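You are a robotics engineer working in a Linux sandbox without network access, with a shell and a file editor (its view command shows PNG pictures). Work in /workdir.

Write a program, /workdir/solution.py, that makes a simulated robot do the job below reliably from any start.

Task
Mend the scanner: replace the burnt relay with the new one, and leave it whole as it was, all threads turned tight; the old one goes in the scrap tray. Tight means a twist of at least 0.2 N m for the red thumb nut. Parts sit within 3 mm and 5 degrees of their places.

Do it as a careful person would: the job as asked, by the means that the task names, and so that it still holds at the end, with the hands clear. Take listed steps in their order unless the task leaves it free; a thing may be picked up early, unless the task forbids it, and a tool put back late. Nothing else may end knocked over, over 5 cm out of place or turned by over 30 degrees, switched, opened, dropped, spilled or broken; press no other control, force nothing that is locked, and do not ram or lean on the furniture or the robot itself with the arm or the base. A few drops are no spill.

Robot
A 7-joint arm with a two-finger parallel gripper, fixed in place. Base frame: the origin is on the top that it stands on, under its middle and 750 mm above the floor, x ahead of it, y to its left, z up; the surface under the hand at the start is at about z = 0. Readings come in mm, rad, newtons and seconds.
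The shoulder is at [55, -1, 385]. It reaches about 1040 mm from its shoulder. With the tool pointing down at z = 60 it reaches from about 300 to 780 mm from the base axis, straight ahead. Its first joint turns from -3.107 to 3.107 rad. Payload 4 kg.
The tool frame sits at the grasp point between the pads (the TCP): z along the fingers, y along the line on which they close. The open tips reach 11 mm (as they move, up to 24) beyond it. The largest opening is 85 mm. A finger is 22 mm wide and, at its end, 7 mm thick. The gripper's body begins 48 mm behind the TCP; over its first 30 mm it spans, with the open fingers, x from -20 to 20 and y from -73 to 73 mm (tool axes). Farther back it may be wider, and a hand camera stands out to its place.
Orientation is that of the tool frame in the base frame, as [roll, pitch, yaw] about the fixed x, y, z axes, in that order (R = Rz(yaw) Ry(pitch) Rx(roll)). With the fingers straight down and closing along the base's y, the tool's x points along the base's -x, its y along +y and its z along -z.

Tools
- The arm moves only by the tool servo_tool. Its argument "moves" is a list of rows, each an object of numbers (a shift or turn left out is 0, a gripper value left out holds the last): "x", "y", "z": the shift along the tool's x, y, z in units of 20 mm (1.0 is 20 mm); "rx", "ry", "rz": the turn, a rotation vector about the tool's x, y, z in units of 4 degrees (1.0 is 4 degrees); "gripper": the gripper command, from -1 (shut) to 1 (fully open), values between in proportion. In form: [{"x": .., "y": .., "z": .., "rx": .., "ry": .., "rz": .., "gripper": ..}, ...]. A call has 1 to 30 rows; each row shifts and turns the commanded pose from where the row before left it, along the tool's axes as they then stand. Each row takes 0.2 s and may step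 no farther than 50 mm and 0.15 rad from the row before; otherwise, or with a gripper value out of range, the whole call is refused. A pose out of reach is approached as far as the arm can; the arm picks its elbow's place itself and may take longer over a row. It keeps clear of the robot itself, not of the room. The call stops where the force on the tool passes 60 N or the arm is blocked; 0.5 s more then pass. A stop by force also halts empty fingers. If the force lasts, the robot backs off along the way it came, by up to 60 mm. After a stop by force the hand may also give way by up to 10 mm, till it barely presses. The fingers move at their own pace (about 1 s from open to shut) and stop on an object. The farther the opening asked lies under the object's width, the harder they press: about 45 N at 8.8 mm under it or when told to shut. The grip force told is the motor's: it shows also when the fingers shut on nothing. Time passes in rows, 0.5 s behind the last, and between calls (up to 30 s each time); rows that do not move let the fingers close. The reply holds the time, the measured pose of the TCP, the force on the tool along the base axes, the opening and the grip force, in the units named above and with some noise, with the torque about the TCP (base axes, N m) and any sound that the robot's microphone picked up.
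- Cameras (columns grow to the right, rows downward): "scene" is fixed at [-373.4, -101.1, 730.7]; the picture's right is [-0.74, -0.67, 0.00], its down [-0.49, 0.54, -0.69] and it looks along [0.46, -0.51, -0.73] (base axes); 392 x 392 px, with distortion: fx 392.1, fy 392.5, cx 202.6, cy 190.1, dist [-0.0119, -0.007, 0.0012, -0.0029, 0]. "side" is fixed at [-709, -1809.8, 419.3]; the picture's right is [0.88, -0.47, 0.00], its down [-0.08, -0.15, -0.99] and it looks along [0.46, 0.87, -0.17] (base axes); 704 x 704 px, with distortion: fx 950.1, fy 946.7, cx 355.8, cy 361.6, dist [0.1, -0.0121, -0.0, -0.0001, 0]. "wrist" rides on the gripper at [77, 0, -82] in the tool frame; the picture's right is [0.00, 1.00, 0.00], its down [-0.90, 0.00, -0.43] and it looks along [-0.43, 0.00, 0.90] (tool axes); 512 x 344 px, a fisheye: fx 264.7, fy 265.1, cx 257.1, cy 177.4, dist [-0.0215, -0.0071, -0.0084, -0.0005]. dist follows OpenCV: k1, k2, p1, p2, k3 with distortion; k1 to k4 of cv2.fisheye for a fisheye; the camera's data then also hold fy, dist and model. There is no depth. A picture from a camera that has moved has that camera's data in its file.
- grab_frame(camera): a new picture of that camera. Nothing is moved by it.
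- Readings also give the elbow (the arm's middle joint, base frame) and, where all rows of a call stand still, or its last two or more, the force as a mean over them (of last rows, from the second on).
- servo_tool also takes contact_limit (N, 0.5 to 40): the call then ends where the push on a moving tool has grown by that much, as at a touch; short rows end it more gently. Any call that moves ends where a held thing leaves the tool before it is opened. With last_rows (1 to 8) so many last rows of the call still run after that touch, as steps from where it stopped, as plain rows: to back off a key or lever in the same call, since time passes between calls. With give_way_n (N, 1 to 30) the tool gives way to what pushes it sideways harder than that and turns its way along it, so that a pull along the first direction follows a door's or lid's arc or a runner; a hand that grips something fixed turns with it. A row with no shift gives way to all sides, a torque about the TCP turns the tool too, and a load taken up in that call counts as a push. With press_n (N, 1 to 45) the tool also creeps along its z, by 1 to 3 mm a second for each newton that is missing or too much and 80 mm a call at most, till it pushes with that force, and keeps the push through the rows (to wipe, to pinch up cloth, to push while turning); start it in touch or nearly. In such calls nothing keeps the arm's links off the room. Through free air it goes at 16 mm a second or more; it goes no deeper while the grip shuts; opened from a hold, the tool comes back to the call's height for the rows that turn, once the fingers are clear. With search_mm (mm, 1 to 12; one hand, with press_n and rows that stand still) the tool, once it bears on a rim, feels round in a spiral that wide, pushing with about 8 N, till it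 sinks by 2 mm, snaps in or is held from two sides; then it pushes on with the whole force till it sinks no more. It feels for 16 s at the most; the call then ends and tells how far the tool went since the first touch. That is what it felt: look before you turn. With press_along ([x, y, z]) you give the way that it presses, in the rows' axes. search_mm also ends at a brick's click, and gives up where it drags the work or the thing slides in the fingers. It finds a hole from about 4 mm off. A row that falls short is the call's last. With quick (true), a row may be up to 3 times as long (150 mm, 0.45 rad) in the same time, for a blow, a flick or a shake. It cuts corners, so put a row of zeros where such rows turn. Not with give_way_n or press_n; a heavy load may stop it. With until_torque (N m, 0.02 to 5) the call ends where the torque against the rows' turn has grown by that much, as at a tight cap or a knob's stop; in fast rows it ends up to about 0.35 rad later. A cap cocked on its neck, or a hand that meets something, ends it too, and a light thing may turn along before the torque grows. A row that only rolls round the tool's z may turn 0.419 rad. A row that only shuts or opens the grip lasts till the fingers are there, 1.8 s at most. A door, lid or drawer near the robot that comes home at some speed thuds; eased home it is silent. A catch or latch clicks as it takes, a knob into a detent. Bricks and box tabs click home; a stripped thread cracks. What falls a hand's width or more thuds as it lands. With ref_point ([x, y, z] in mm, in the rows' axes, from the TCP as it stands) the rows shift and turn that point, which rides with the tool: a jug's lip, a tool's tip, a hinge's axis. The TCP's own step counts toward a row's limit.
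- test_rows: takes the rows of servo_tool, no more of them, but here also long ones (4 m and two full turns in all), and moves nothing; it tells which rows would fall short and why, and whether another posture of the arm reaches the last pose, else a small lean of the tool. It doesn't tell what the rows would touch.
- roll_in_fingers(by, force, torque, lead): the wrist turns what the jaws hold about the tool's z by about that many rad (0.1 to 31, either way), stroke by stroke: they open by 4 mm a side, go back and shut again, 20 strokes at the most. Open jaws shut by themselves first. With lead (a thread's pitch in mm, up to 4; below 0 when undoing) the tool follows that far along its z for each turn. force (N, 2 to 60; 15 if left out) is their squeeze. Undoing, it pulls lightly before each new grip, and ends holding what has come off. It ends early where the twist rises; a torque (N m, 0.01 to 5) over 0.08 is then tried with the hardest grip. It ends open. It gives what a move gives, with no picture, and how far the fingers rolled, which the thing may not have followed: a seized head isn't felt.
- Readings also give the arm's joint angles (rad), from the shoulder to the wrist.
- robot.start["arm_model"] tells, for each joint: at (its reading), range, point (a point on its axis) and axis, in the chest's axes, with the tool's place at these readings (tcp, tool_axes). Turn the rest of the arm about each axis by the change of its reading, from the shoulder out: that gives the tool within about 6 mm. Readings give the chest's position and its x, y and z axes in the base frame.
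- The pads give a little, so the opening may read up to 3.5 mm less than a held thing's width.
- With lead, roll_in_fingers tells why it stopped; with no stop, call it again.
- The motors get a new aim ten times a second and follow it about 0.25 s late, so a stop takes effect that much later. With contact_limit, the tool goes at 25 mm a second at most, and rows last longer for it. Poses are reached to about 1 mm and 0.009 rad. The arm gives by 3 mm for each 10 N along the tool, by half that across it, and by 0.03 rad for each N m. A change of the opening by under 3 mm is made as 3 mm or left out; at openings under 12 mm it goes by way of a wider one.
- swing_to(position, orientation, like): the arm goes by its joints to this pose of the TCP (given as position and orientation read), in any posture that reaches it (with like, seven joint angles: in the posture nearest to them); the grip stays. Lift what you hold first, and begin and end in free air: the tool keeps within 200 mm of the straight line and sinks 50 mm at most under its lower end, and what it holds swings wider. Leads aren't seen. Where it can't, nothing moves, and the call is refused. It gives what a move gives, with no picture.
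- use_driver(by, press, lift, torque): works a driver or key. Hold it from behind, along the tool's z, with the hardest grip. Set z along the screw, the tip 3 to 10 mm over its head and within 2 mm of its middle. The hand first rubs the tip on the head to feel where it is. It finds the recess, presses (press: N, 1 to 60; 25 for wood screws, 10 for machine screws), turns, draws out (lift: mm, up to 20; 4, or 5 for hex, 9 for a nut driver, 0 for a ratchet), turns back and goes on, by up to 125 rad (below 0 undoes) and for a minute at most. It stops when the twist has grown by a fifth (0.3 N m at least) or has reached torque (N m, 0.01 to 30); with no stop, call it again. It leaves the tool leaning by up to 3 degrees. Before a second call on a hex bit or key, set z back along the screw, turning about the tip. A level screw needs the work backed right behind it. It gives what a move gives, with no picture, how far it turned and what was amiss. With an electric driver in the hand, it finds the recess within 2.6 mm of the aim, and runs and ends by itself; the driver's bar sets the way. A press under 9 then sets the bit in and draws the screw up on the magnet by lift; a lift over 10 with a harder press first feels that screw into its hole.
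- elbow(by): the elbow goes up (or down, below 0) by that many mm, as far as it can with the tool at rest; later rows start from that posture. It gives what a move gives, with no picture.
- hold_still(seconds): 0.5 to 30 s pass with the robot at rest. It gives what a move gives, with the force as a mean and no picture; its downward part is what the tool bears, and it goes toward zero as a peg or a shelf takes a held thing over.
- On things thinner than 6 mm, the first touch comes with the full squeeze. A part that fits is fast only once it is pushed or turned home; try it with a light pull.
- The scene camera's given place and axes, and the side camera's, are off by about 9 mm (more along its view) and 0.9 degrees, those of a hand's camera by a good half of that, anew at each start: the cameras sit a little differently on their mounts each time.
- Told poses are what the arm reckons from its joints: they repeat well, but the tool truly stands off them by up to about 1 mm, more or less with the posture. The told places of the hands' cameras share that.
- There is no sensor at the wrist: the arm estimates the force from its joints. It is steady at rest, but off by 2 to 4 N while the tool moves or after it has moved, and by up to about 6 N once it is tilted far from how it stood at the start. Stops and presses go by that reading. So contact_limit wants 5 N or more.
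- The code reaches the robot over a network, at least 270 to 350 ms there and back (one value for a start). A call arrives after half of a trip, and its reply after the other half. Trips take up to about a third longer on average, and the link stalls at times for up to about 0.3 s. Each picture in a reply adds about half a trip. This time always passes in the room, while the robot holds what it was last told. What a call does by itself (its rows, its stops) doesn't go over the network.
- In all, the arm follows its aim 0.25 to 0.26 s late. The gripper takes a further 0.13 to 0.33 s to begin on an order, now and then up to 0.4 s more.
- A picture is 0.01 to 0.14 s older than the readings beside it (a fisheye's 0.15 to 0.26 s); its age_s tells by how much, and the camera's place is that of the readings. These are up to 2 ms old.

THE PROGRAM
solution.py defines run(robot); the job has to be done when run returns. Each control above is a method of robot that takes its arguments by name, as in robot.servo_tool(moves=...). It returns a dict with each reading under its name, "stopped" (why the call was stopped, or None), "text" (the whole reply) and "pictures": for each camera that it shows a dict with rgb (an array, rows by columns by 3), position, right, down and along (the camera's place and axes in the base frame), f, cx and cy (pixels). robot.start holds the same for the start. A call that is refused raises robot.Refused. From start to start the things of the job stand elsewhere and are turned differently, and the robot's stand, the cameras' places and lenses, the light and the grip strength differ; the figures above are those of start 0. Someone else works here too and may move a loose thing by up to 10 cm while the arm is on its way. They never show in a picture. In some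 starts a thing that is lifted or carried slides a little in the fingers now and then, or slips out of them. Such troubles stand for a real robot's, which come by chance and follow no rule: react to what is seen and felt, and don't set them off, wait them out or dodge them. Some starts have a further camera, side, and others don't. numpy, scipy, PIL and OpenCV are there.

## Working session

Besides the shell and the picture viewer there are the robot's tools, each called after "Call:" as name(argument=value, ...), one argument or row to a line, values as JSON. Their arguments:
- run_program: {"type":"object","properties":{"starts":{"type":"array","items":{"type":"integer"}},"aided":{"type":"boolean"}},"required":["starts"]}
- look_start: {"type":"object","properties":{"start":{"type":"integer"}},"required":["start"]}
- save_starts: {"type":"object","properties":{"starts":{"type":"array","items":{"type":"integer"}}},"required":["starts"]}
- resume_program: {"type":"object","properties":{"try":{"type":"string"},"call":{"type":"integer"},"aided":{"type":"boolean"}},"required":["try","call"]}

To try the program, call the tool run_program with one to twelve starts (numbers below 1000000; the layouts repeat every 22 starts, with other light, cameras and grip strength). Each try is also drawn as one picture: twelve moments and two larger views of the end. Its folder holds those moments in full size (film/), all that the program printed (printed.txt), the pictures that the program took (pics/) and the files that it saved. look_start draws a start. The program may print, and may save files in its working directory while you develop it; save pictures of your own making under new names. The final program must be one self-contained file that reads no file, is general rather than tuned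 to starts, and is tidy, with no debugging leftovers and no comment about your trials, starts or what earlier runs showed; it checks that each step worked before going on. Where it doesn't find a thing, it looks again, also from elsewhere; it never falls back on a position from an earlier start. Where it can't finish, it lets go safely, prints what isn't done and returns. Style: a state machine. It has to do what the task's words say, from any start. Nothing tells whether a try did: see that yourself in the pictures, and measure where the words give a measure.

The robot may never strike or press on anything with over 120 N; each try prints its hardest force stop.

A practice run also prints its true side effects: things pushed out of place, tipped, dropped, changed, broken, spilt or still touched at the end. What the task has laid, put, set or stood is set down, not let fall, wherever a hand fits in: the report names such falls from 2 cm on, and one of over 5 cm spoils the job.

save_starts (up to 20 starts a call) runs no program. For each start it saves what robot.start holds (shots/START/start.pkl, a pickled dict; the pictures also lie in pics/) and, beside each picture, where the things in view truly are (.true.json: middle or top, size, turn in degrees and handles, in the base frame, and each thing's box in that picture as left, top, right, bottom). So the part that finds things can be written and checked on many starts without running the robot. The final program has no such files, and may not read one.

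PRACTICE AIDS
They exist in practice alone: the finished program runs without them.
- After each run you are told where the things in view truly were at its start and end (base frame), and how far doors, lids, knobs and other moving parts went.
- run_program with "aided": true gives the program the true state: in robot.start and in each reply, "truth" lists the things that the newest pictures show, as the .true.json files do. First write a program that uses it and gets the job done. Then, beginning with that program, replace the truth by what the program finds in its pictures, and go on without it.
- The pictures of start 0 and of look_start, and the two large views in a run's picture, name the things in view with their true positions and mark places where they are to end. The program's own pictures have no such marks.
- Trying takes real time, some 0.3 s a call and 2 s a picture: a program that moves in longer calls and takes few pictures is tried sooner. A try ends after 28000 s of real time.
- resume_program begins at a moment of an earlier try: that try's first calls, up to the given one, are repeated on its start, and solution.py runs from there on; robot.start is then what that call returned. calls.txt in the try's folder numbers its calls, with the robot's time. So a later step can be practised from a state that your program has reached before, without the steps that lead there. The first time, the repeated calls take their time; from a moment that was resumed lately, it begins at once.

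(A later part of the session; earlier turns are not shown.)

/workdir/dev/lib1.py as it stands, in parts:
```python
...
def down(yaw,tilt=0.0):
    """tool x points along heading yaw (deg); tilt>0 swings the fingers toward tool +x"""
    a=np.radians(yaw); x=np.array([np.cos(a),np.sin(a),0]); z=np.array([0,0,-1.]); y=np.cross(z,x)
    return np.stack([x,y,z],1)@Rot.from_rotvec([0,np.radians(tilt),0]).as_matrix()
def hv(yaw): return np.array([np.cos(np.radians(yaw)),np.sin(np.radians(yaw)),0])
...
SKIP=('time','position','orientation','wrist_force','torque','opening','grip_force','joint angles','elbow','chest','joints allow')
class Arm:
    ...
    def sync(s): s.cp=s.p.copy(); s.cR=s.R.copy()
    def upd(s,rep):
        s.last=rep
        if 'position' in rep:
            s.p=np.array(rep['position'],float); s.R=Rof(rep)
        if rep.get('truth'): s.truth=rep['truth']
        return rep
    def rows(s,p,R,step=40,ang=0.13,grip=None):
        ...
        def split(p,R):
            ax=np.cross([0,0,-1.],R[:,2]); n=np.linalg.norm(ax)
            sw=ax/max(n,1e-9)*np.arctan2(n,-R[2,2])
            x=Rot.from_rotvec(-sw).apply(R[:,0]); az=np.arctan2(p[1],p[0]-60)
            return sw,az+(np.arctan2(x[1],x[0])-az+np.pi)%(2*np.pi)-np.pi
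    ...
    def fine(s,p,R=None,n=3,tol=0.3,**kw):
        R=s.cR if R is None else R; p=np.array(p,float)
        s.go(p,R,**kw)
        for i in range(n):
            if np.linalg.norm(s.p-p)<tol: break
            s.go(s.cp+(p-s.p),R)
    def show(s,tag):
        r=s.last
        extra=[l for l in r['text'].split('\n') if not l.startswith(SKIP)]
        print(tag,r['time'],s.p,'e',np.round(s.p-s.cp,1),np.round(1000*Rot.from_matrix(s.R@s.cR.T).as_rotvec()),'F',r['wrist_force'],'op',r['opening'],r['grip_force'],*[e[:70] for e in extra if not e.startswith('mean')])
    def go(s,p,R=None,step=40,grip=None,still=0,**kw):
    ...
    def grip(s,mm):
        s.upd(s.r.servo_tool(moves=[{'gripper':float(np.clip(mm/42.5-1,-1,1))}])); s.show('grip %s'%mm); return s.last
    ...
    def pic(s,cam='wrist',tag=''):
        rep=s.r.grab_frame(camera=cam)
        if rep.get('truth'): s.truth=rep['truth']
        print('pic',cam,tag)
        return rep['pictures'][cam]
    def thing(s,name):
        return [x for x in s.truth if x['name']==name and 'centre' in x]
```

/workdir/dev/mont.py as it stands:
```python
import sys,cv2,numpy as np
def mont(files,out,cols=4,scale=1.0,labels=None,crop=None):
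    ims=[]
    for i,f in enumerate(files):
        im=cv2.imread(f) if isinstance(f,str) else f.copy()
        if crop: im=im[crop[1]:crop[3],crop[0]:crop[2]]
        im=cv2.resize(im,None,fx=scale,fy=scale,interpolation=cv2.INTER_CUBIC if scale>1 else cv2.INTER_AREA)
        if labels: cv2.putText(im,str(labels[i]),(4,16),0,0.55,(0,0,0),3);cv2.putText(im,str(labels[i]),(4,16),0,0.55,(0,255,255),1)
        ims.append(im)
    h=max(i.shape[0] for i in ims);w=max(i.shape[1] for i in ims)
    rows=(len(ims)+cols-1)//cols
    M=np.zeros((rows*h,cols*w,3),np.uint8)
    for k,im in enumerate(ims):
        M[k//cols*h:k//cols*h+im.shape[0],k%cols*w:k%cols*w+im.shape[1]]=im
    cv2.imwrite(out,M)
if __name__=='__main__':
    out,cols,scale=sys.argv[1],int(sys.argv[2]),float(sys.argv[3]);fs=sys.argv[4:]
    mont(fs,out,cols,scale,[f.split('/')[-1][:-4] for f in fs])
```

View /tmp/a.png

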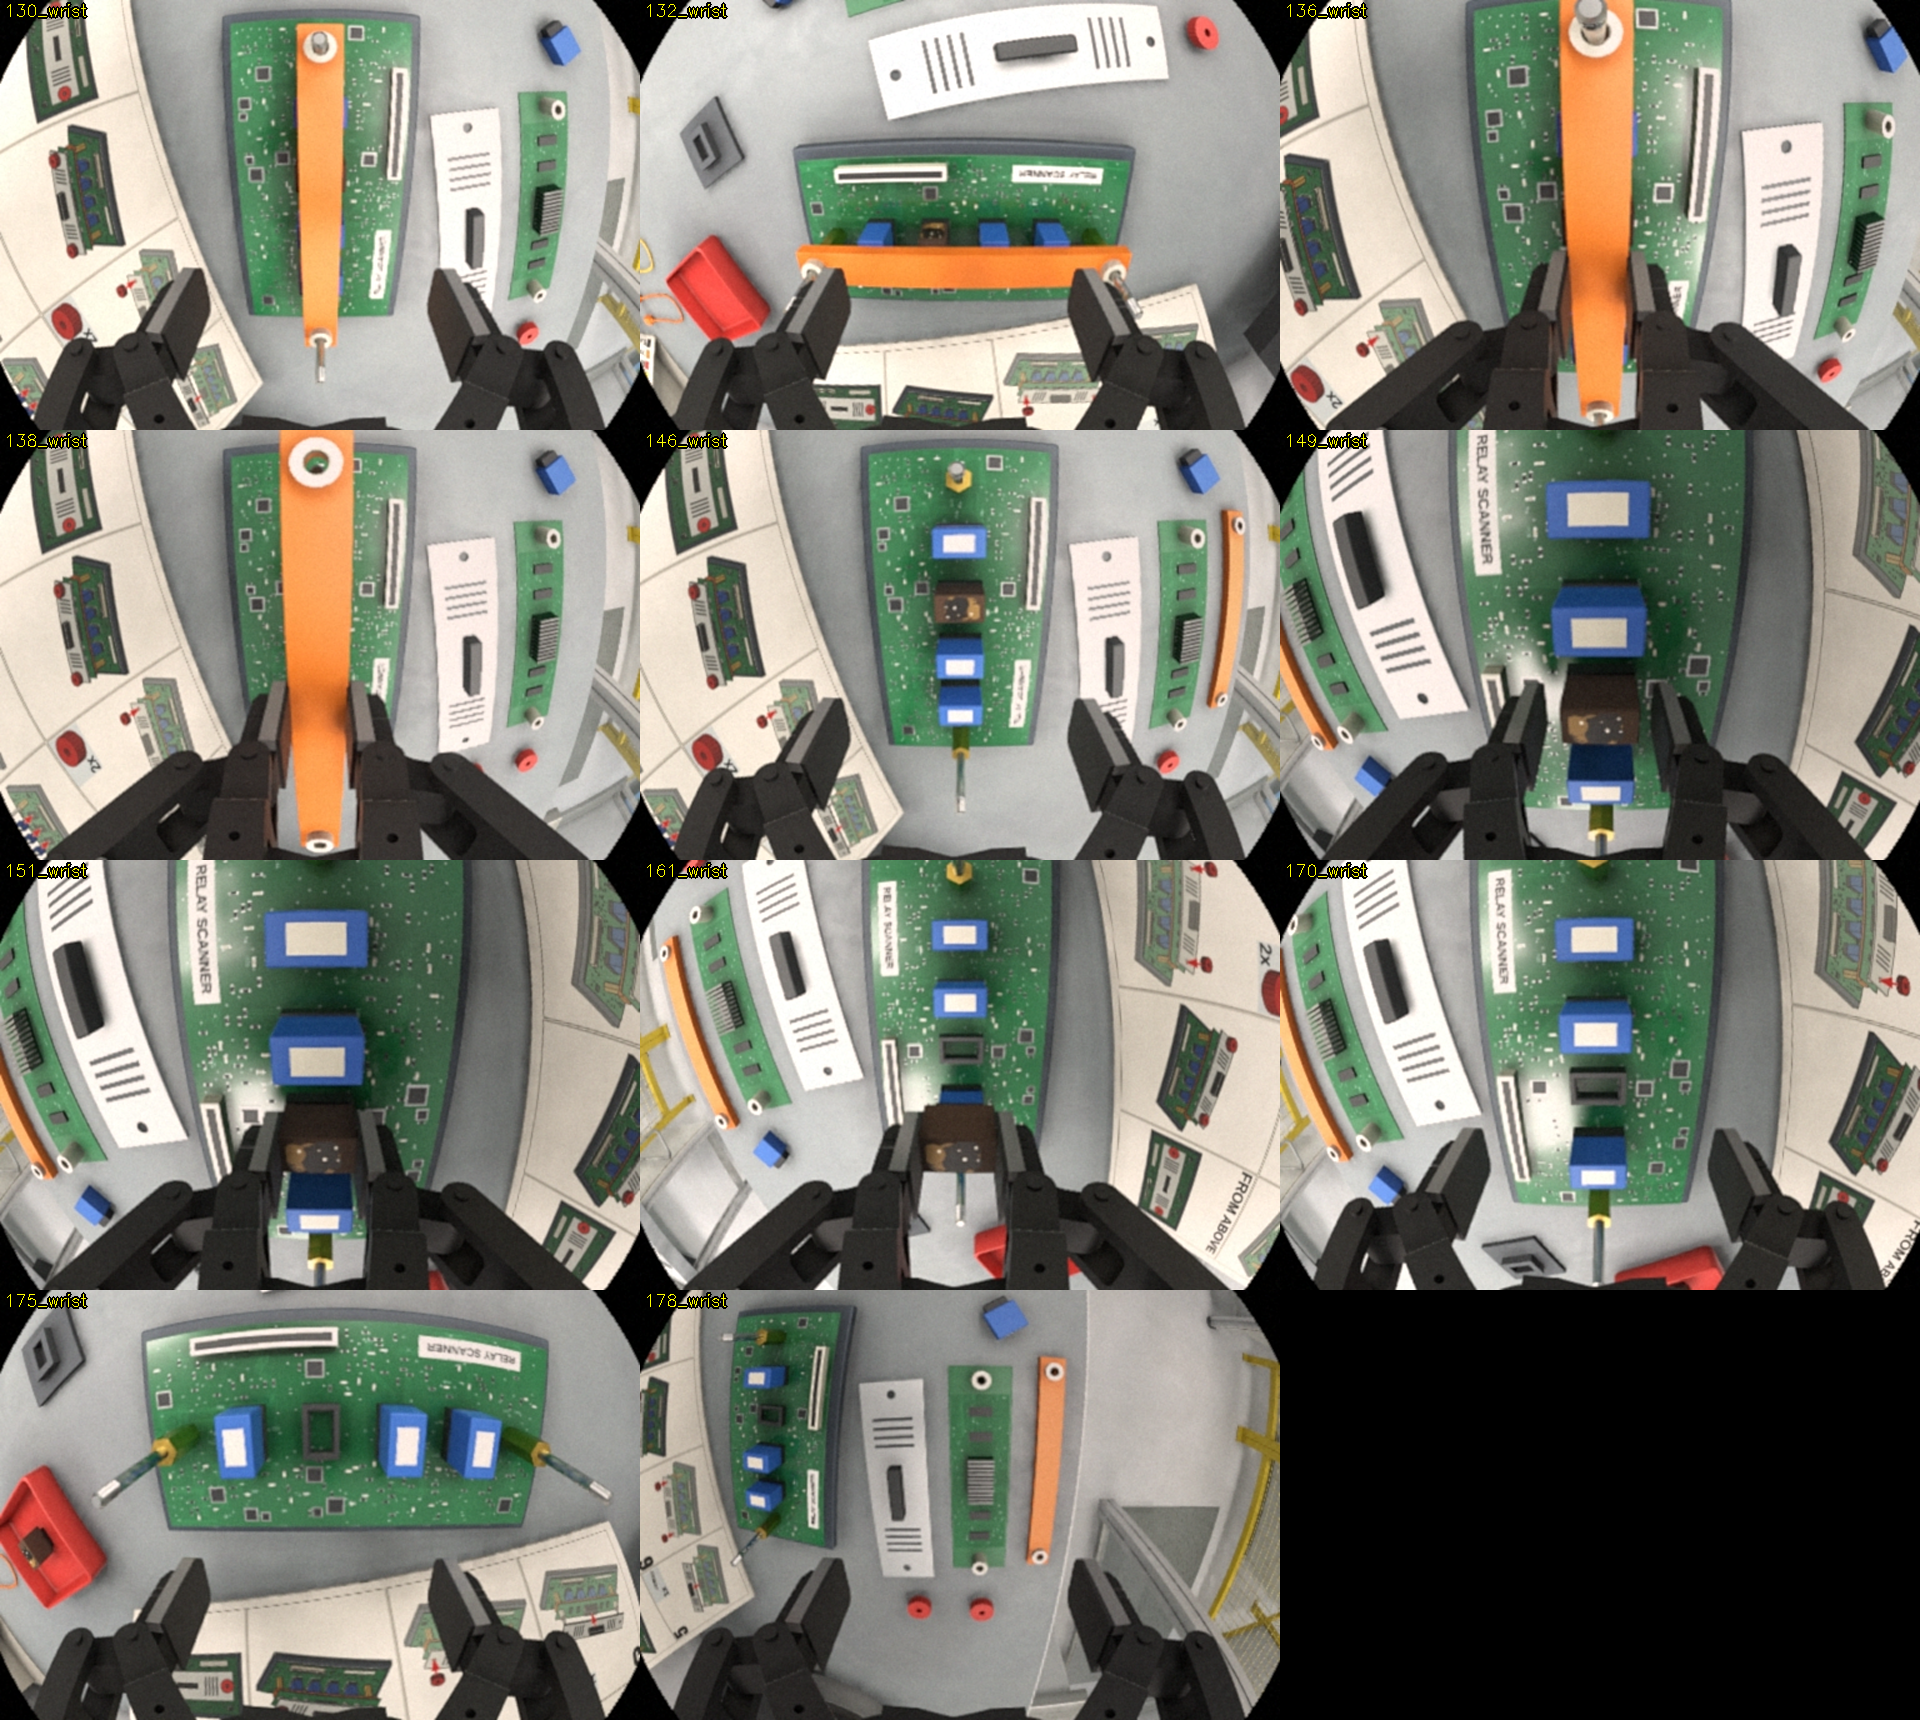

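```bash
cd /workdir; cat > dev/e7.py <<'E'
def B(x,y,z=0): return np.array([60,0,z])+hv(45)*x+hv(135)*y
def run(robot):
    a=Arm(robot)
    c=np.array([395.6,295.2,0]); yaw=33.6; u=hv(yaw); v=hv(yaw+90)
    n=np.array([602,211,0.]); h=76; d=hv(h)
    body=n-3.5*d
    a.go(body+Z*120,down(h),grip=50); a.pic(tag='lying')
    g=body-13*d+Z*22.7; R=down(h,60)
    a.go(g-R[:,2]*20+Z*50,R); a.pic(tag='tilted'); a.pic('side'); a.go(g+Z*10); a.fine(g,n=1,step=5); a.grip(0); a.pic(tag='held')
    a.go(g+Z*80); a.pic(tag='up')
    s=B(520,-170); 
    R2=down(h+60,-30)
    print(robot.test_rows(moves=a.rows(s+Z*100,R2))['text'])
    print(robot.test_rows(moves=a.rows(s+Z*100,down(20,-70)))['text'])
    h2=-80
    R2=down(h2,-30); s=B(530,-200)
    a.go(s+Z*130,down(h2,0)); a.go(s+Z*100,R2); a.pic(tag='upright'); a.go(s+Z*40); a.go(s+Z*28,step=4,contact_limit=5); a.pic('side'); a.grip(45); a.pic(tag='released')
    a.go(a.cp-R2[:,2]*50); a.pic(tag='standing')
    r=s-hv(h2)*14.7
    print(a.thing('new relay'),r)
    a.go(r+Z*100,down(h2)); a.pic(tag='standing top'); r=np.array(a.thing('new relay')[0]['centre'])*[1,1,0]
    a.fine(r+Z*37,n=1); a.grip(0); a.pic(tag='regripped')
    k=c+18*u
    a.go(r+Z*140); a.go(k+Z*140,down(yaw+180)); a.fine(k+Z*73); a.pic(tag='over socket')
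    for j in range(10): a.go(a.cp-Z*2)
    a.grip(42); a.go(k+Z*140); a.pic(tag='inserted'); print(a.thing('new relay'))
E
cat dev/lib1.py dev/e7.py > solution.py
```

```text
(no output)
```

Call:
resume_program(
  try="009_start2",
  call=148,
  aided=true,
)

```text
start 2: the program ran to its end; ended at 537 s after 51 calls; force stops 0; side effects: none; picture: runs/010_start2/film.png
truly, at the start (base frame, mm): relay scanner middle [395.0, 295.0, 54.0], turned 34.0 degrees; orange hold-down bar middle [395.0, 295.0, 63.0], turned 34.0 degrees; driver board middle [395.0, 295.0, 81.0], turned 34.0 degrees; shield plate middle [396.0, 295.0, 101.0], turned 34.0 degrees; blue relay middle [351.0, 265.0, 39.0], turned 34.0 degrees; blue relay middle [380.0, 285.0, 39.0], turned 34.0 degrees; new relay middle [602.0, 211.0, 8.0], turned 76.0 degrees; blue relay middle [440.0, 325.0, 39.0], turned 34.0 degrees; red thumb nut middle [322.0, 246.0, 103.0], turned 34.0 degrees; red thumb nut middle [469.0, 343.0, 103.0], turned 34.0 degrees; burnt relay middle [410.0, 305.0, 39.0], turned 34.0 degrees; scrap tray top [569.0, 505.0, 4.0], turned 60.0 degrees; scanner leaflet middle [248.0, 437.0, 133.0], turned 45.0 degrees
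truly, at the end (base frame, mm): relay scanner middle [396.0, 295.0, 54.0], turned 34.0 degrees; orange hold-down bar middle [537.0, 88.0, 8.0], turned 45.0 degrees; driver board middle [489.0, 123.0, 10.0], turned 45.0 degrees; shield plate middle [428.0, 169.0, 10.0], turned 45.0 degrees; blue relay middle [351.0, 265.0, 39.0], turned 34.0 degrees; blue relay middle [381.0, 285.0, 39.0], turned 34.0 degrees; new relay middle [401.0, 297.0, 38.0], turned 34.0 degrees; blue relay middle [440.0, 325.0, 39.0], turned 34.0 degrees; red thumb nut middle [337.0, 64.0, 8.0], turned 32.0 degrees; red thumb nut middle [384.0, 13.0, 8.0], turned -38.0 degrees; burnt relay middle [570.0, 506.0, 20.0], turned -120.0 degrees; scrap tray top [569.0, 505.0, 4.0], turned 60.0 degrees; scanner leaflet middle [248.0, 437.0, 133.0], turned 45.0 degrees; relay holder middle [612.0, 351.0, 8.0], turned 56.0 degrees; scrap tray middle [569.0, 505.0, 15.0], turned 60.0 degrees
0.1] [ 0. -1.  1.] F [-0.7, 0.3, 0.6] op 44.7 0.0
pic wrist standing
[{'name': 'new relay', 'centre': [575.0, 246.0, 16.0], 'size': [16.0, 28.0, 31.0], 'yaw': -80.0, 'tilt': 0, 'foot_top_z': [0.0, 31.0]}] [573.64 247.82   0.  ]
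go 499.7 [574.  248.6 100.4] e [0.4 0.8 0.4] [-4.  1.  0.] F [-1.6, 0.6, -0.3] op 44.7 0.0
pic wrist standing top
go 501.7 [575.9 246.7  37.4] e [0.9 0.7 0.4] [-4.  1.  2.] F [-0.8, 0.2, 1.1] op 44.7 0.0
go 502.7 [574.2 246.2  37. ] e [0.1 0.9 0.4] [-4.  1.  2.] F [-1.8, 0.6, 0.3] op 44.7 0.0
grip 0 504.6 [574.2 246.   36.8] e [0.1 0.7 0.2] [-4.  1.  0.] F [-1.7, 0.9, 0.3] op 28.1 48.0
pic wrist regripped
go 506.9 [574.8 246.8 140.8] e [-0.2  0.8  0.8] [-5.  3.  2.] F [-1.3, 0.2, -1.4] op 28.1 47.7
go 516.7 [410.4 304.7 139.9] e [-0.2 -0.5 -0.1] [0. 0. 2.] F [-1.9, -0.1, 1.0] op 28.1 47.7
go 518.0 [410.  305.8  73.1] e [-0.6  0.6  0.1] [ 1. -1.  2.] F [-1.9, 0.1, 0.5] op 28.1 47.8
go 519.0 [410.7 304.1  73.3] e [-0.5 -0.4  0.4] [0. 0. 0.] F [-1.0, -0.4, 0.9] op 28.1 47.9
go 520.1 [410.8 305.4  73. ] e [-0.3 -0.2  0.4] [0. 0. 0.] F [-2.1, 0.0, 0.3] op 28.1 48.3
go 521.2 [410.8 305.2  73.1] e [-0.1 -0.1  0.5] [0. 0. 0.] F [-2.0, 0.0, 0.3] op 28.1 48.2
pic wrist over socket
go 522.9 [410.7 305.3  70.7] e [-0.2 -0.   0.1] [0. 0. 0.] F [-1.2, 0.7, 0.0] op 28.1 47.9
go 524.0 [410.6 305.1  68.3] e [-0.3 -0.2 -0.3] [0. 0. 0.] F [-1.8, 0.9, 1.3] op 28.1 47.9
go 525.0 [410.9 305.2  67.5] e [ 0.  -0.1  0.9] [0. 0. 0.] F [-2.0, 0.1, 2.8] op 28.1 47.5
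go 526.1 [410.9 305.2  67.5] e [ 0.  -0.1  2.9] [0. 0. 0.] F [-3.1, -0.6, 7.5] op 28.1 47.6
go 527.2 [410.9 305.2  67.5] e [ 0.  -0.1  4.9] [ 2. -1.  0.] F [-3.8, -1.7, 11.8] op 28.1 48.0
go 528.3 [410.9 305.2  67.5] e [ 0.  -0.1  6.9] [ 2. -1.  0.] F [-4.8, -2.6, 16.1] op 28.1 47.3
go 529.4 [410.9 305.2  67.5] e [ 0.  -0.1  8.9] [-0. -3.  0.] F [-5.7, -3.6, 20.3] op 28.1 47.6
go 530.5 [410.9 305.3  67.5] e [ 0.  -0.  10.9] [-0. -3.  0.] F [-6.5, -4.7, 24.5] op 28.1 48.1
go 531.6 [411.  305.3  67.5] e [ 0.1 -0.  12.9] [-0. -3.  0.] F [-7.4, -5.6, 29.0] op 28.1 48.3
go 532.7 [411.  305.4  67.5] e [ 0.1  0.1 14.9] [ 0. -3.  1.] F [-8.4, -6.7, 33.2] op 28.1 47.7
grip 42 534.8 [410.8 305.3  67.4] e [-0.1 -0.  14.8] [0. 0. 0.] F [-0.8, 2.2, 1.1] op 41.5 0.0
go 536.3 [410.1 304.8 140. ] e [-0.5 -0.4  0. ] [-0. -3.  0.] F [-1.4, 0.5, -0.5] op 41.5 0.1
pic wrist inserted
[{'name': 'new relay', 'centre': [401.0, 297.0, 38.0], 'size': [16.0, 28.0, 31.0], 'yaw': 34.0, 'tilt': 97, 'foot_top_z': [28.0, 48.0]}]
```

```bash
cd /workdir; d=runs/$(ls runs | tail -1); cat $d/printed.txt | cut -c1-320 | head -32; tail -1 $d/calls.txt; cd $d/pics; python3 /workdir/dev/mont.py /tmp/a.png 3 1.25 $(ls *wrist.png | tail -n +2); ls *side.png
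```

```text
go 466.7 [600.8 208.7 119.5] e [-0.4  1.1 -0.5] [1. 8. 1.] F [-0.5, 0.7, 0.3] op 50.5 0.1
pic wrist lying
go 470.0 [593.7 178.4  83.4] e [-0.1  0.2  0.7] [1. 3. 6.] F [-1.9, -0.5, -0.8] op 50.5 0.1
pic wrist tilted
pic side 
go 472.6 [598.4 195.1  32.7] e [0.4 0.1 0. ] [5. 3. 6.] F [-1.6, -1.9, -1.5] op 50.5 0.1
go 474.1 [597.9 194.8  23. ] e [-0.1 -0.2  0.3] [3. 4. 4.] F [-1.3, -0.5, 0.2] op 50.5 0.0
go 475.2 [597.9 194.9  22.2] e [-0.2 -0.3 -0.2] [3. 4. 4.] F [-1.0, -0.6, 0.1] op 50.5 0.0
grip 0 476.9 [597.7 195.   22.6] e [-0.4 -0.2  0.2] [3. 5. 6.] F [-1.6, 0.3, 0.6] op 28.1 47.8
pic wrist held
go 479.2 [597.9 195.3 102.4] e [-0.1  0.3 -0.3] [2. 2. 1.] F [-1.8, 0.5, -1.1] op 28.1 48.3
pic wrist up
every row is in reach
would fall short: row 16, 17, 18, 19, 20, 21, 22, 23 (row 16: joint 6 at its end (1 is at the shoulder); short by 2.0 mm and 0.052 rad; no clear posture reaches the last pose from here)
go 487.2 [575.8 233.1 130.3] e [-0.4 -0.2  0.3] [1. 4. 5.] F [-0.6, 0.8, 1.5] op 28.1 47.5
go 489.1 [575.6 233.5 100.1] e [-0.6  0.2  0.1] [ 3.  4. -4.] F [-2.1, 0.0, 0.2] op 28.1 48.0
pic wrist upright
go 491.1 [575.4 233.4  39.7] e [-0.8  0.1 -0.3] [ 4. -1. -1.] F [-2.0, 0.3, -0.5] op 28.1 47.5
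go 492.8 [575.7 233.6  32.4] e [-0.5  0.3  4.4] [ 3.  0. -2.] F [-2.0, -0.4, 1.2] op 28.1 48.3 stopped in row 3: the force on the tool changed by as much as was aske
pic side 
grip 45 495.0 [575.7 233.8  32.3] e [ 0.   0.2 -0.1] [ 0. -1.  1.] F [-1.7, 0.2, 0.4] op 44.7 0.1
pic wrist released
go 497.1 [579.6 209.   75.8] e [-0.4  0.   0.1] [ 0. -1.  1.] F [-0.7, 0.3, 0.6] op 44.7 0.0
pic wrist standing
[{'name': 'new relay', 'centre': [575.0, 246.0, 16.0], 'size': [16.0, 28.0, 31.0], 'yaw': -80.0, 'tilt': 0, 'foot_top_z': [0.0, 31.0]}] [573.64 247.82   0.  ]
go 499.7 [574.  248.6 100.4] e [0.4 0.8 0.4] [-4.  1.  0.] F [-1.6, 0.6, -0.3] op 44.7 0.0
pic wrist standing top
go 501.7 [575.9 246.7  37.4] e [0.9 0.7 0.4] [-4.  1.  2.] F [-0.8, 0.2, 1.1] op 44.7 0.0
go 502.7 [574.2 246.2  37. ] e [0.1 0.9 0.4] [-4.  1.  2.] F [-1.8, 0.6, 0.3] op 44.7 0.0
grip 0 504.6 [574.2 246.   36.8] e [0.1 0.7 0.2] [-4.  1.  0.] F [-1.7, 0.9, 0.3] op 28.1 48.0
pic wrist regripped
go 506.9 [574.8 246.8 140.8] e [-0.2  0.8  0.8] [-5.  3.  2.] F [-1.3, 0.2, -1.4] op 28.1 47.7
199 536.7 s grab_frame
186_side.png
201_side.png
```

View /tmp/a.png

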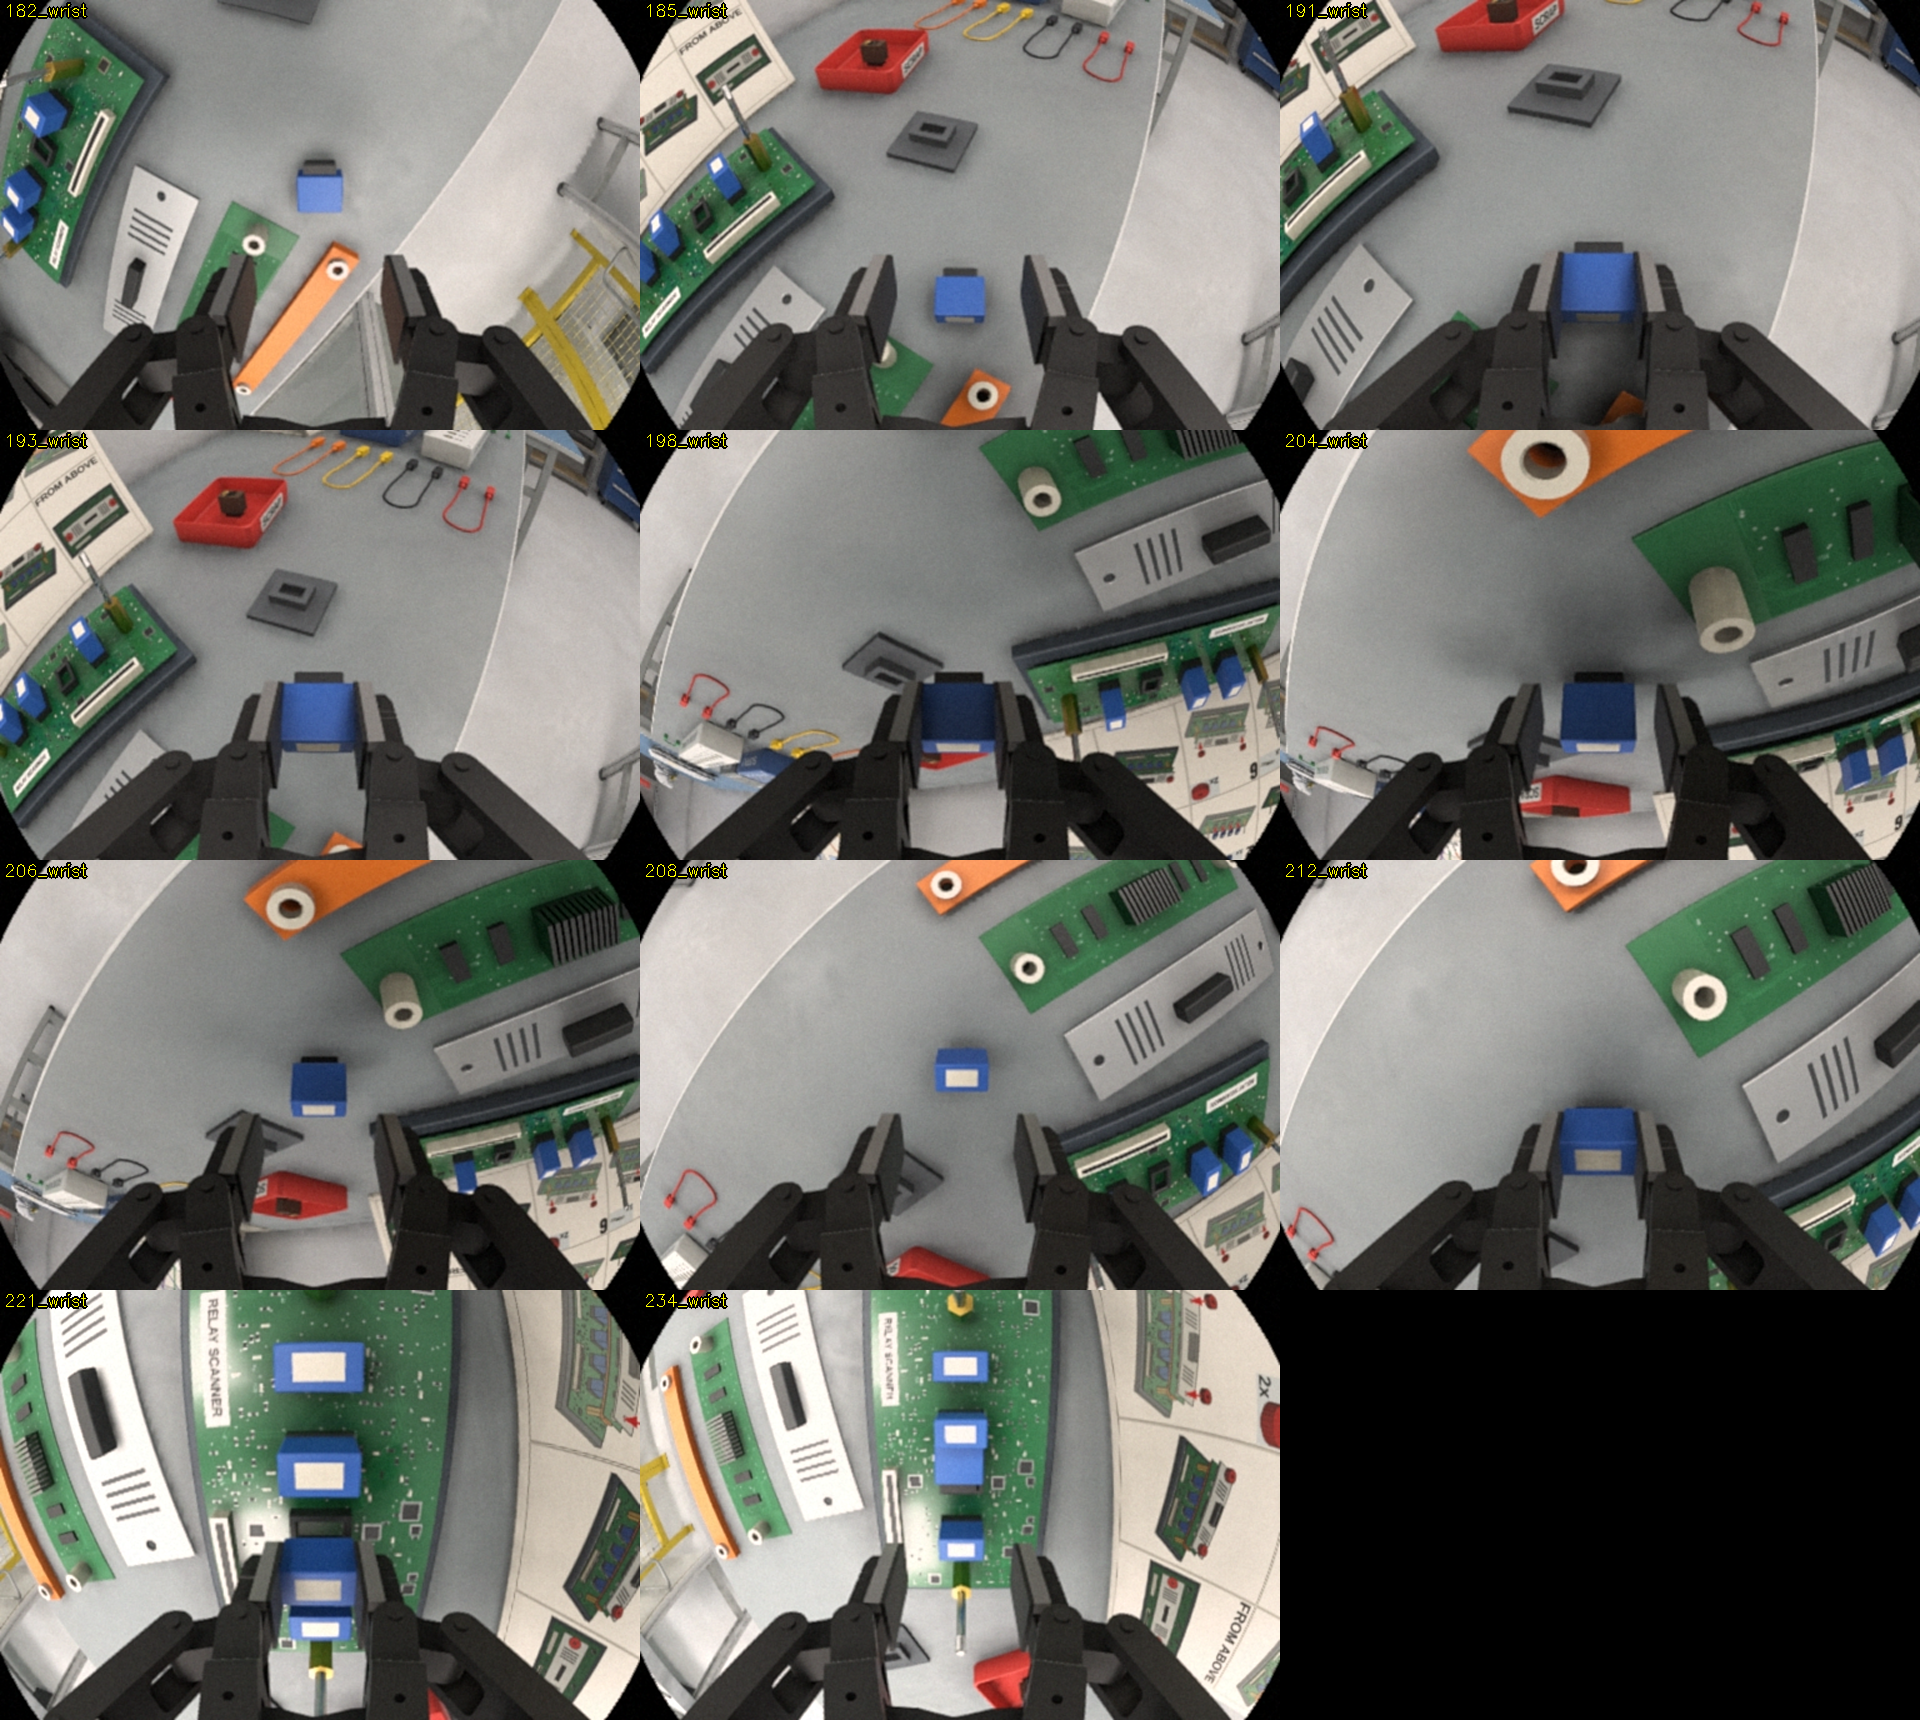

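```bash
cd /workdir; cat > dev/crop.py <<'E'
import sys,cv2,numpy as np
from mont import mont
def crops(specs,out,cols=4,size=400):
    ims=[]
    for f,x,y,r in specs:
        im=cv2.imread(f) if isinstance(f,str) else f
        im=cv2.copyMakeBorder(im,r,r,r,r,cv2.BORDER_CONSTANT)[y:y+2*r,x:x+2*r]
        im=(255*(im/255.)**0.7).astype(np.uint8)
        ims.append(cv2.resize(im,(size,size),interpolation=cv2.INTER_CUBIC))
    mont(ims,out,cols)
E
cd dev; python3 -c "
from crop import *
r9='../runs/009_start2/pics/';r8='../runs/008_start2/pics/';r10='../runs/010_start2/pics/'
crops([(r9+'175_wrist.png',257,115,35),(r9+'170_wrist.png',254,180,35),(r9+'175_wrist.png',100,155,35),(r8+'085_wrist.png',257,233,25),(r8+'089_wrist.png',254,52,25),(r9+'136_wrist.png',250,25,30),(r8+'099_wrist.png',254,30,25),(r10+'191_wrist.png',255,222,45),('../runs/003_start13/pics/031_wrist.png',260,226,45),('../runs/003_start13/pics/029_wrist.png',258,224,45),('../runs/003_start13/pics/022_wrist.png',257,215,45),(r8+'053_wrist.png',254,228,40)],'/tmp/a.png')
"; grep -n . ../runs/010_start2/calls.txt | tail -22
```

```text
178:178 505.0 s grab_frame
179:179 506.9 s servo_tool
180:180 513.8 s servo_tool
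181:181 516.7 s servo_tool
182:182 518.0 s servo_tool
183:183 519.0 s servo_tool
184:184 520.1 s servo_tool
185:185 521.2 s servo_tool
186:186 521.6 s grab_frame
187:187 522.9 s servo_tool
188:188 524.0 s servo_tool
189:189 525.0 s servo_tool
190:190 526.1 s servo_tool
191:191 527.2 s servo_tool
192:192 528.3 s servo_tool
193:193 529.4 s servo_tool
194:194 530.5 s servo_tool
195:195 531.6 s servo_tool
196:196 532.7 s servo_tool
197:197 534.8 s servo_tool
198:198 536.3 s servo_tool
199:199 536.7 s grab_frame
```

View /tmp/a.png

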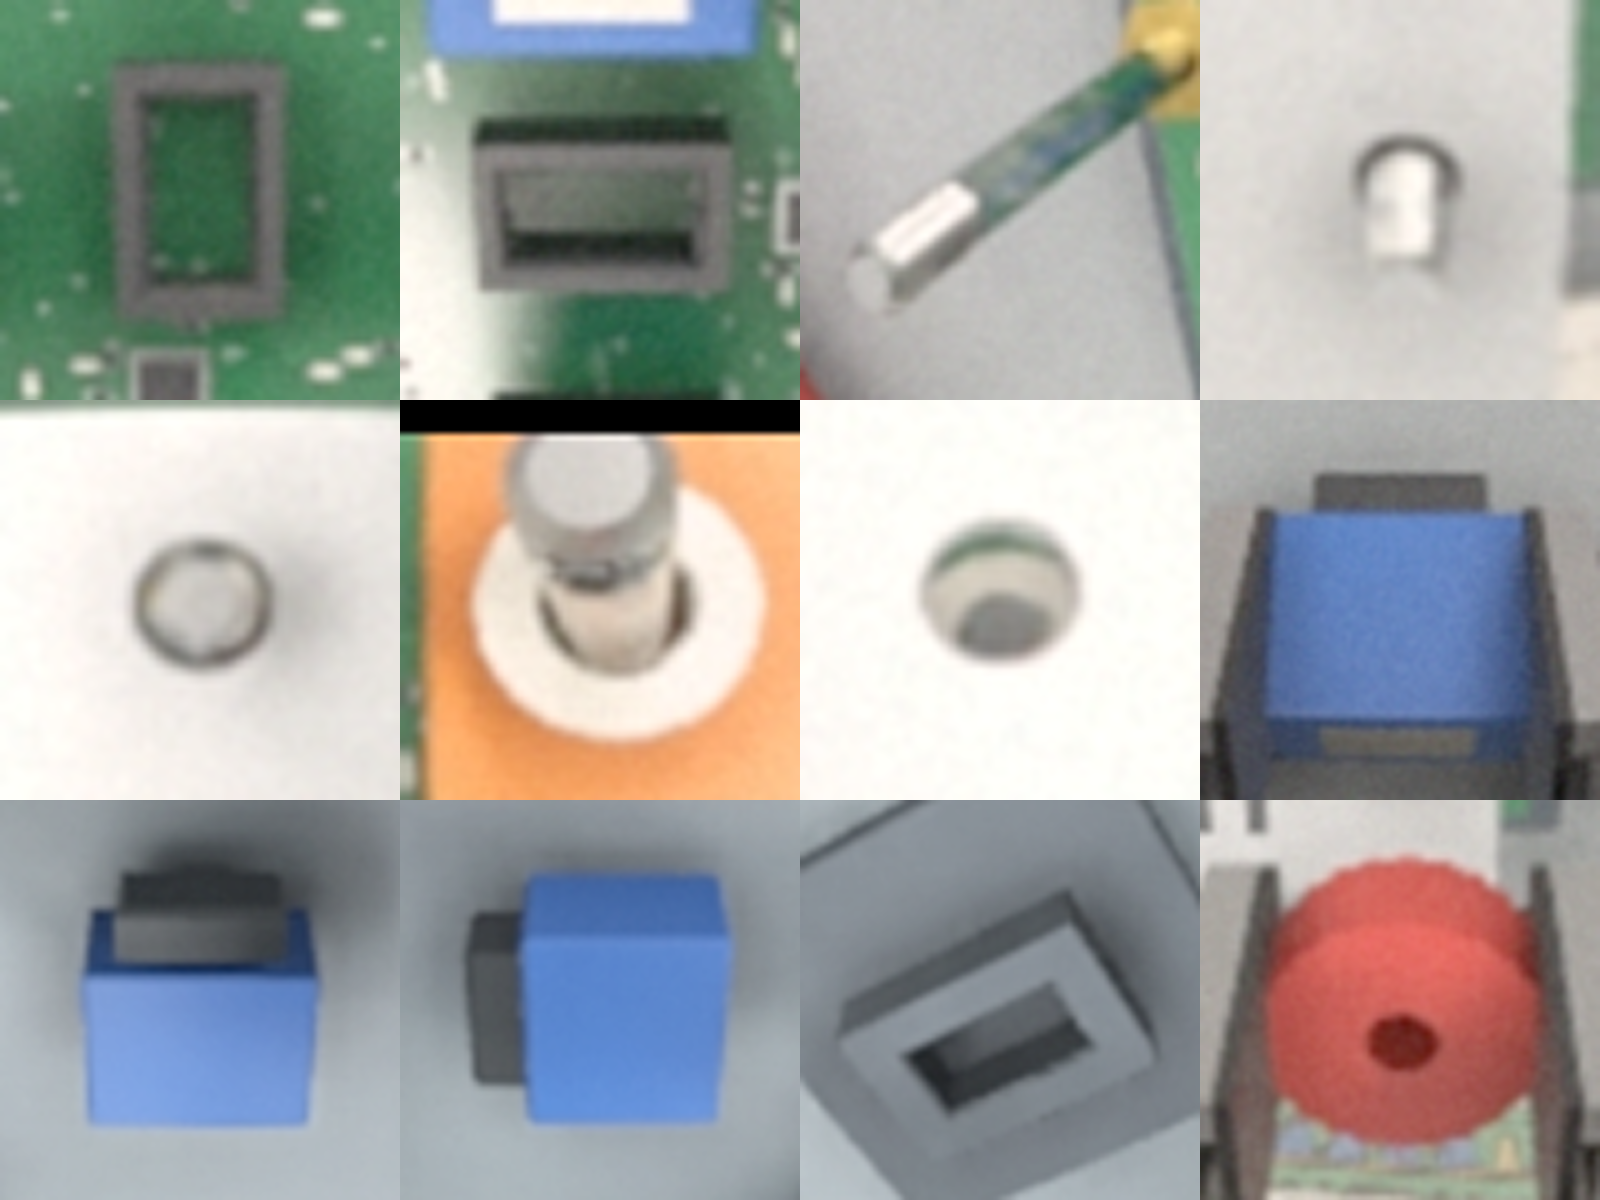

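```bash
cd /workdir; cat > dev/e8.py <<'E'
def B(x,y,z=0): return np.array([60,0,z])+hv(45)*x+hv(135)*y
def run(robot):
    a=Arm(robot)
    c=np.array([395.6,295.2,0]); yaw=33.6; u=hv(yaw); v=hv(yaw+90)
    k=c+18*u
    def search(f,mm,n=3):
        r=a.upd(robot.servo_tool(moves=[{}]*n,press_n=f,search_mm=mm)); a.show('search'); print([l for l in r['text'].split('\n') if not l.startswith(SKIP)],[k for k in r if k not in SKIP]); a.sync()
    a.go(a.cp-Z*10,contact_limit=5,step=3)
    search(25,4)
    a.pic()
    if a.p[2]>62: return
    a.grip(42); a.go(k+Z*140); a.pic(tag='inserted'); print(a.thing('new relay'))
    for name,p,z,op,seat in (('bar',np.array([537.5,88.6,0]),26.4,38,81),('driver',np.array([488.2,123.4,0]),29.7,36,100.4),('shield',np.array([427.9,169.8,0]),34.9,30,120.2)):
        a.go(a.cp*[1,1,0]+Z*160); a.go(p+Z*140,down(45),grip=op); a.go(p+Z*z); a.grip(0); a.pic(tag=name)
        a.go(p+Z*150); a.go(c+Z*150,down(yaw)); a.fine(c+Z*(107+z+3),n=2); a.pic()
        a.go(c+Z*(seat-3),contact_limit=6,step=5)
        if a.p[2]>seat+3: search(8,4); a.go(a.p*[1,1,0]+Z*(seat-3),contact_limit=6,step=5)
        a.pic()
        if a.p[2]>seat+3: return
        a.grip(op)
    a.go(c+Z*160)
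E
cat dev/lib1.py dev/e8.py > solution.py
```

```text
(no output)
```

Call:
resume_program(
  try="010_start2",
  call=185,
  aided=true,
)

```text
start 2: the program ran to its end; ended at 632 s after 52 calls; force stops 0; side effects: rs cover is still touched; picture: runs/011_start2/film.png
truly, at the start (base frame, mm): relay scanner middle [395.0, 295.0, 54.0], turned 34.0 degrees; orange hold-down bar middle [395.0, 295.0, 63.0], turned 34.0 degrees; driver board middle [395.0, 295.0, 81.0], turned 34.0 degrees; shield plate middle [396.0, 295.0, 101.0], turned 34.0 degrees; blue relay middle [351.0, 265.0, 39.0], turned 34.0 degrees; blue relay middle [380.0, 285.0, 39.0], turned 34.0 degrees; new relay middle [602.0, 211.0, 8.0], turned 76.0 degrees; blue relay middle [440.0, 325.0, 39.0], turned 34.0 degrees; red thumb nut middle [322.0, 246.0, 103.0], turned 34.0 degrees; red thumb nut middle [469.0, 343.0, 103.0], turned 34.0 degrees; burnt relay middle [410.0, 305.0, 39.0], turned 34.0 degrees; scrap tray top [569.0, 505.0, 4.0], turned 60.0 degrees; scanner leaflet middle [248.0, 437.0, 133.0], turned 45.0 degrees
truly, at the end (base frame, mm): relay scanner middle [396.0, 295.0, 54.0], turned 34.0 degrees; orange hold-down bar middle [396.0, 295.0, 63.0], turned 34.0 degrees; driver board middle [396.0, 295.0, 81.0], turned 33.0 degrees; shield plate middle [395.0, 294.0, 101.0], turned 33.0 degrees; blue relay middle [351.0, 265.0, 39.0], turned 34.0 degrees; blue relay middle [381.0, 285.0, 39.0], turned 34.0 degrees; new relay middle [410.0, 305.0, 39.0], turned -146.0 degrees; blue relay middle [440.0, 325.0, 39.0], turned 34.0 degrees; red thumb nut middle [337.0, 64.0, 8.0], turned 32.0 degrees; red thumb nut middle [384.0, 13.0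, 8.0], turned -38.0 degrees; burnt relay middle [570.0, 506.0, 20.0], turned -120.0 degrees; scrap tray top [569.0, 505.0, 4.0], turned 60.0 degrees; scanner leaflet middle [248.0, 437.0, 133.0], turned 45.0 degrees; relay holder middle [612.0, 351.0, 8.0], turned 56.0 degrees; scrap tray middle [569.0, 505.0, 15.0], turned 60.0 degrees
.2 294.8  99.9] e [ -2.   -0.9 -36.8] [ 2. -7.  9.] F [-1.2, -0.1, 0.0] op 22.0 48.5 the tool went since the first touch: [-1.8, -1.0, -36.6] stopped in row 3: it sank and bears again, or is held from two sides; 
['mean force: [-1.09, 0.41, 4.9]', 'the tool went since the first touch: [-1.8, -1.0, -36.6]', 'stopped in row 3: it sank and bears again, or is held from two sides; the commanded pose is now the measured one'] ['stopped', 'text', 'mean force', "joints allow a turn about the tool's z of", 'the tool went since the first touch', 'chest position', 'chest axes', 'stopped in row 3', 'truth', 'pictures']
go 592.6 [394.1 294.8 100. ] e [-0.1  0.   2.6] [0. 0. 0.] F [-1.3, -0.2, 0.0] op 22.0 47.9 stopped in row 1: the force on the tool changed by as much as was aske
pic wrist 
grip 36 594.8 [394.2 294.9  99.9] e [ 0.1  0.1 -0.1] [0. 0. 0.] F [-0.8, 0.3, 0.8] op 36.0 0.0
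go 596.1 [393.8 294.9 160.3] e [-0.3  0.1  0.3] [ 1. -2.  0.] F [-1.1, 1.1, -0.7] op 36.0 0.1
go 598.5 [428.8 170.7 140.4] e [0.9 0.9 0.4] [ 5.  3. -0.] F [-0.6, 1.0, -0.3] op 29.9 0.1
go 600.0 [428.8 170.3  35. ] e [0.9 0.5 0.1] [ 3.  3. -2.] F [-1.1, 1.8, 1.0] op 29.9 0.0
grip 0 601.7 [428.6 170.6  35.3] e [0.7 0.8 0.4] [ 4. -2. -0.] F [-1.0, 1.8, 2.4] op 11.9 47.8
pic wrist shield
go 604.0 [428.5 171.1 150.7] e [0.6 1.3 0.7] [ 3. -0. -1.] F [-0.4, 0.4, -1.2] op 11.9 47.6
go 606.4 [396.8 294.3 150.4] e [ 1.2 -0.9  0.4] [5. 3. 4.] F [-0.4, 0.5, -0.6] op 11.9 47.6
go 607.5 [396.  294.9 144.9] e [ 0.4 -0.3  0. ] [3. 2. 6.] F [-0.3, 0.0, -0.2] op 11.9 47.8
go 608.5 [396.3 294.8 145.1] e [ 1.1 -0.7  0.2] [5. 3. 6.] F [-0.2, 0.1, -0.3] op 11.9 47.7
go 609.6 [395.5 295.5 144.6] e [ 1.  -0.4 -0.1] [5. 3. 6.] F [-0.7, 0.3, -1.1] op 11.9 47.6
pic wrist 
go 612.1 [396.  295.2 129.5] e [ 0.4  0.  12.3] [5. 3. 6.] F [-0.4, 0.6, -0.1] op 11.9 48.1 stopped in row 5: the force on the tool changed by as much as was aske
search 629.8 [395.1 296.  125.4] e [-0.9  0.8 -4.1] [-12. -20. -18.] F [-0.8, -1.2, 7.7] op 11.9 47.8 the tool went since the first touch: [-0.9, 0.5, -0.5]
['mean force: [-0.12, 0.52, 6.84]', 'the tool went since the first touch: [-0.9, 0.5, -0.5]'] ['stopped', 'text', 'mean force', "joints allow a turn about the tool's z of", 'the tool went since the first touch', 'chest position', 'chest axes', 'truth', 'pictures']
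go 631.1 [395.2 296.  125.4] e [0.1 0.  8.2] [-2. -0.  2.] F [-1.2, 1.8, 2.0] op 11.9 47.8 stopped in row 2: the force on the tool changed by as much as was aske
pic wrist
```

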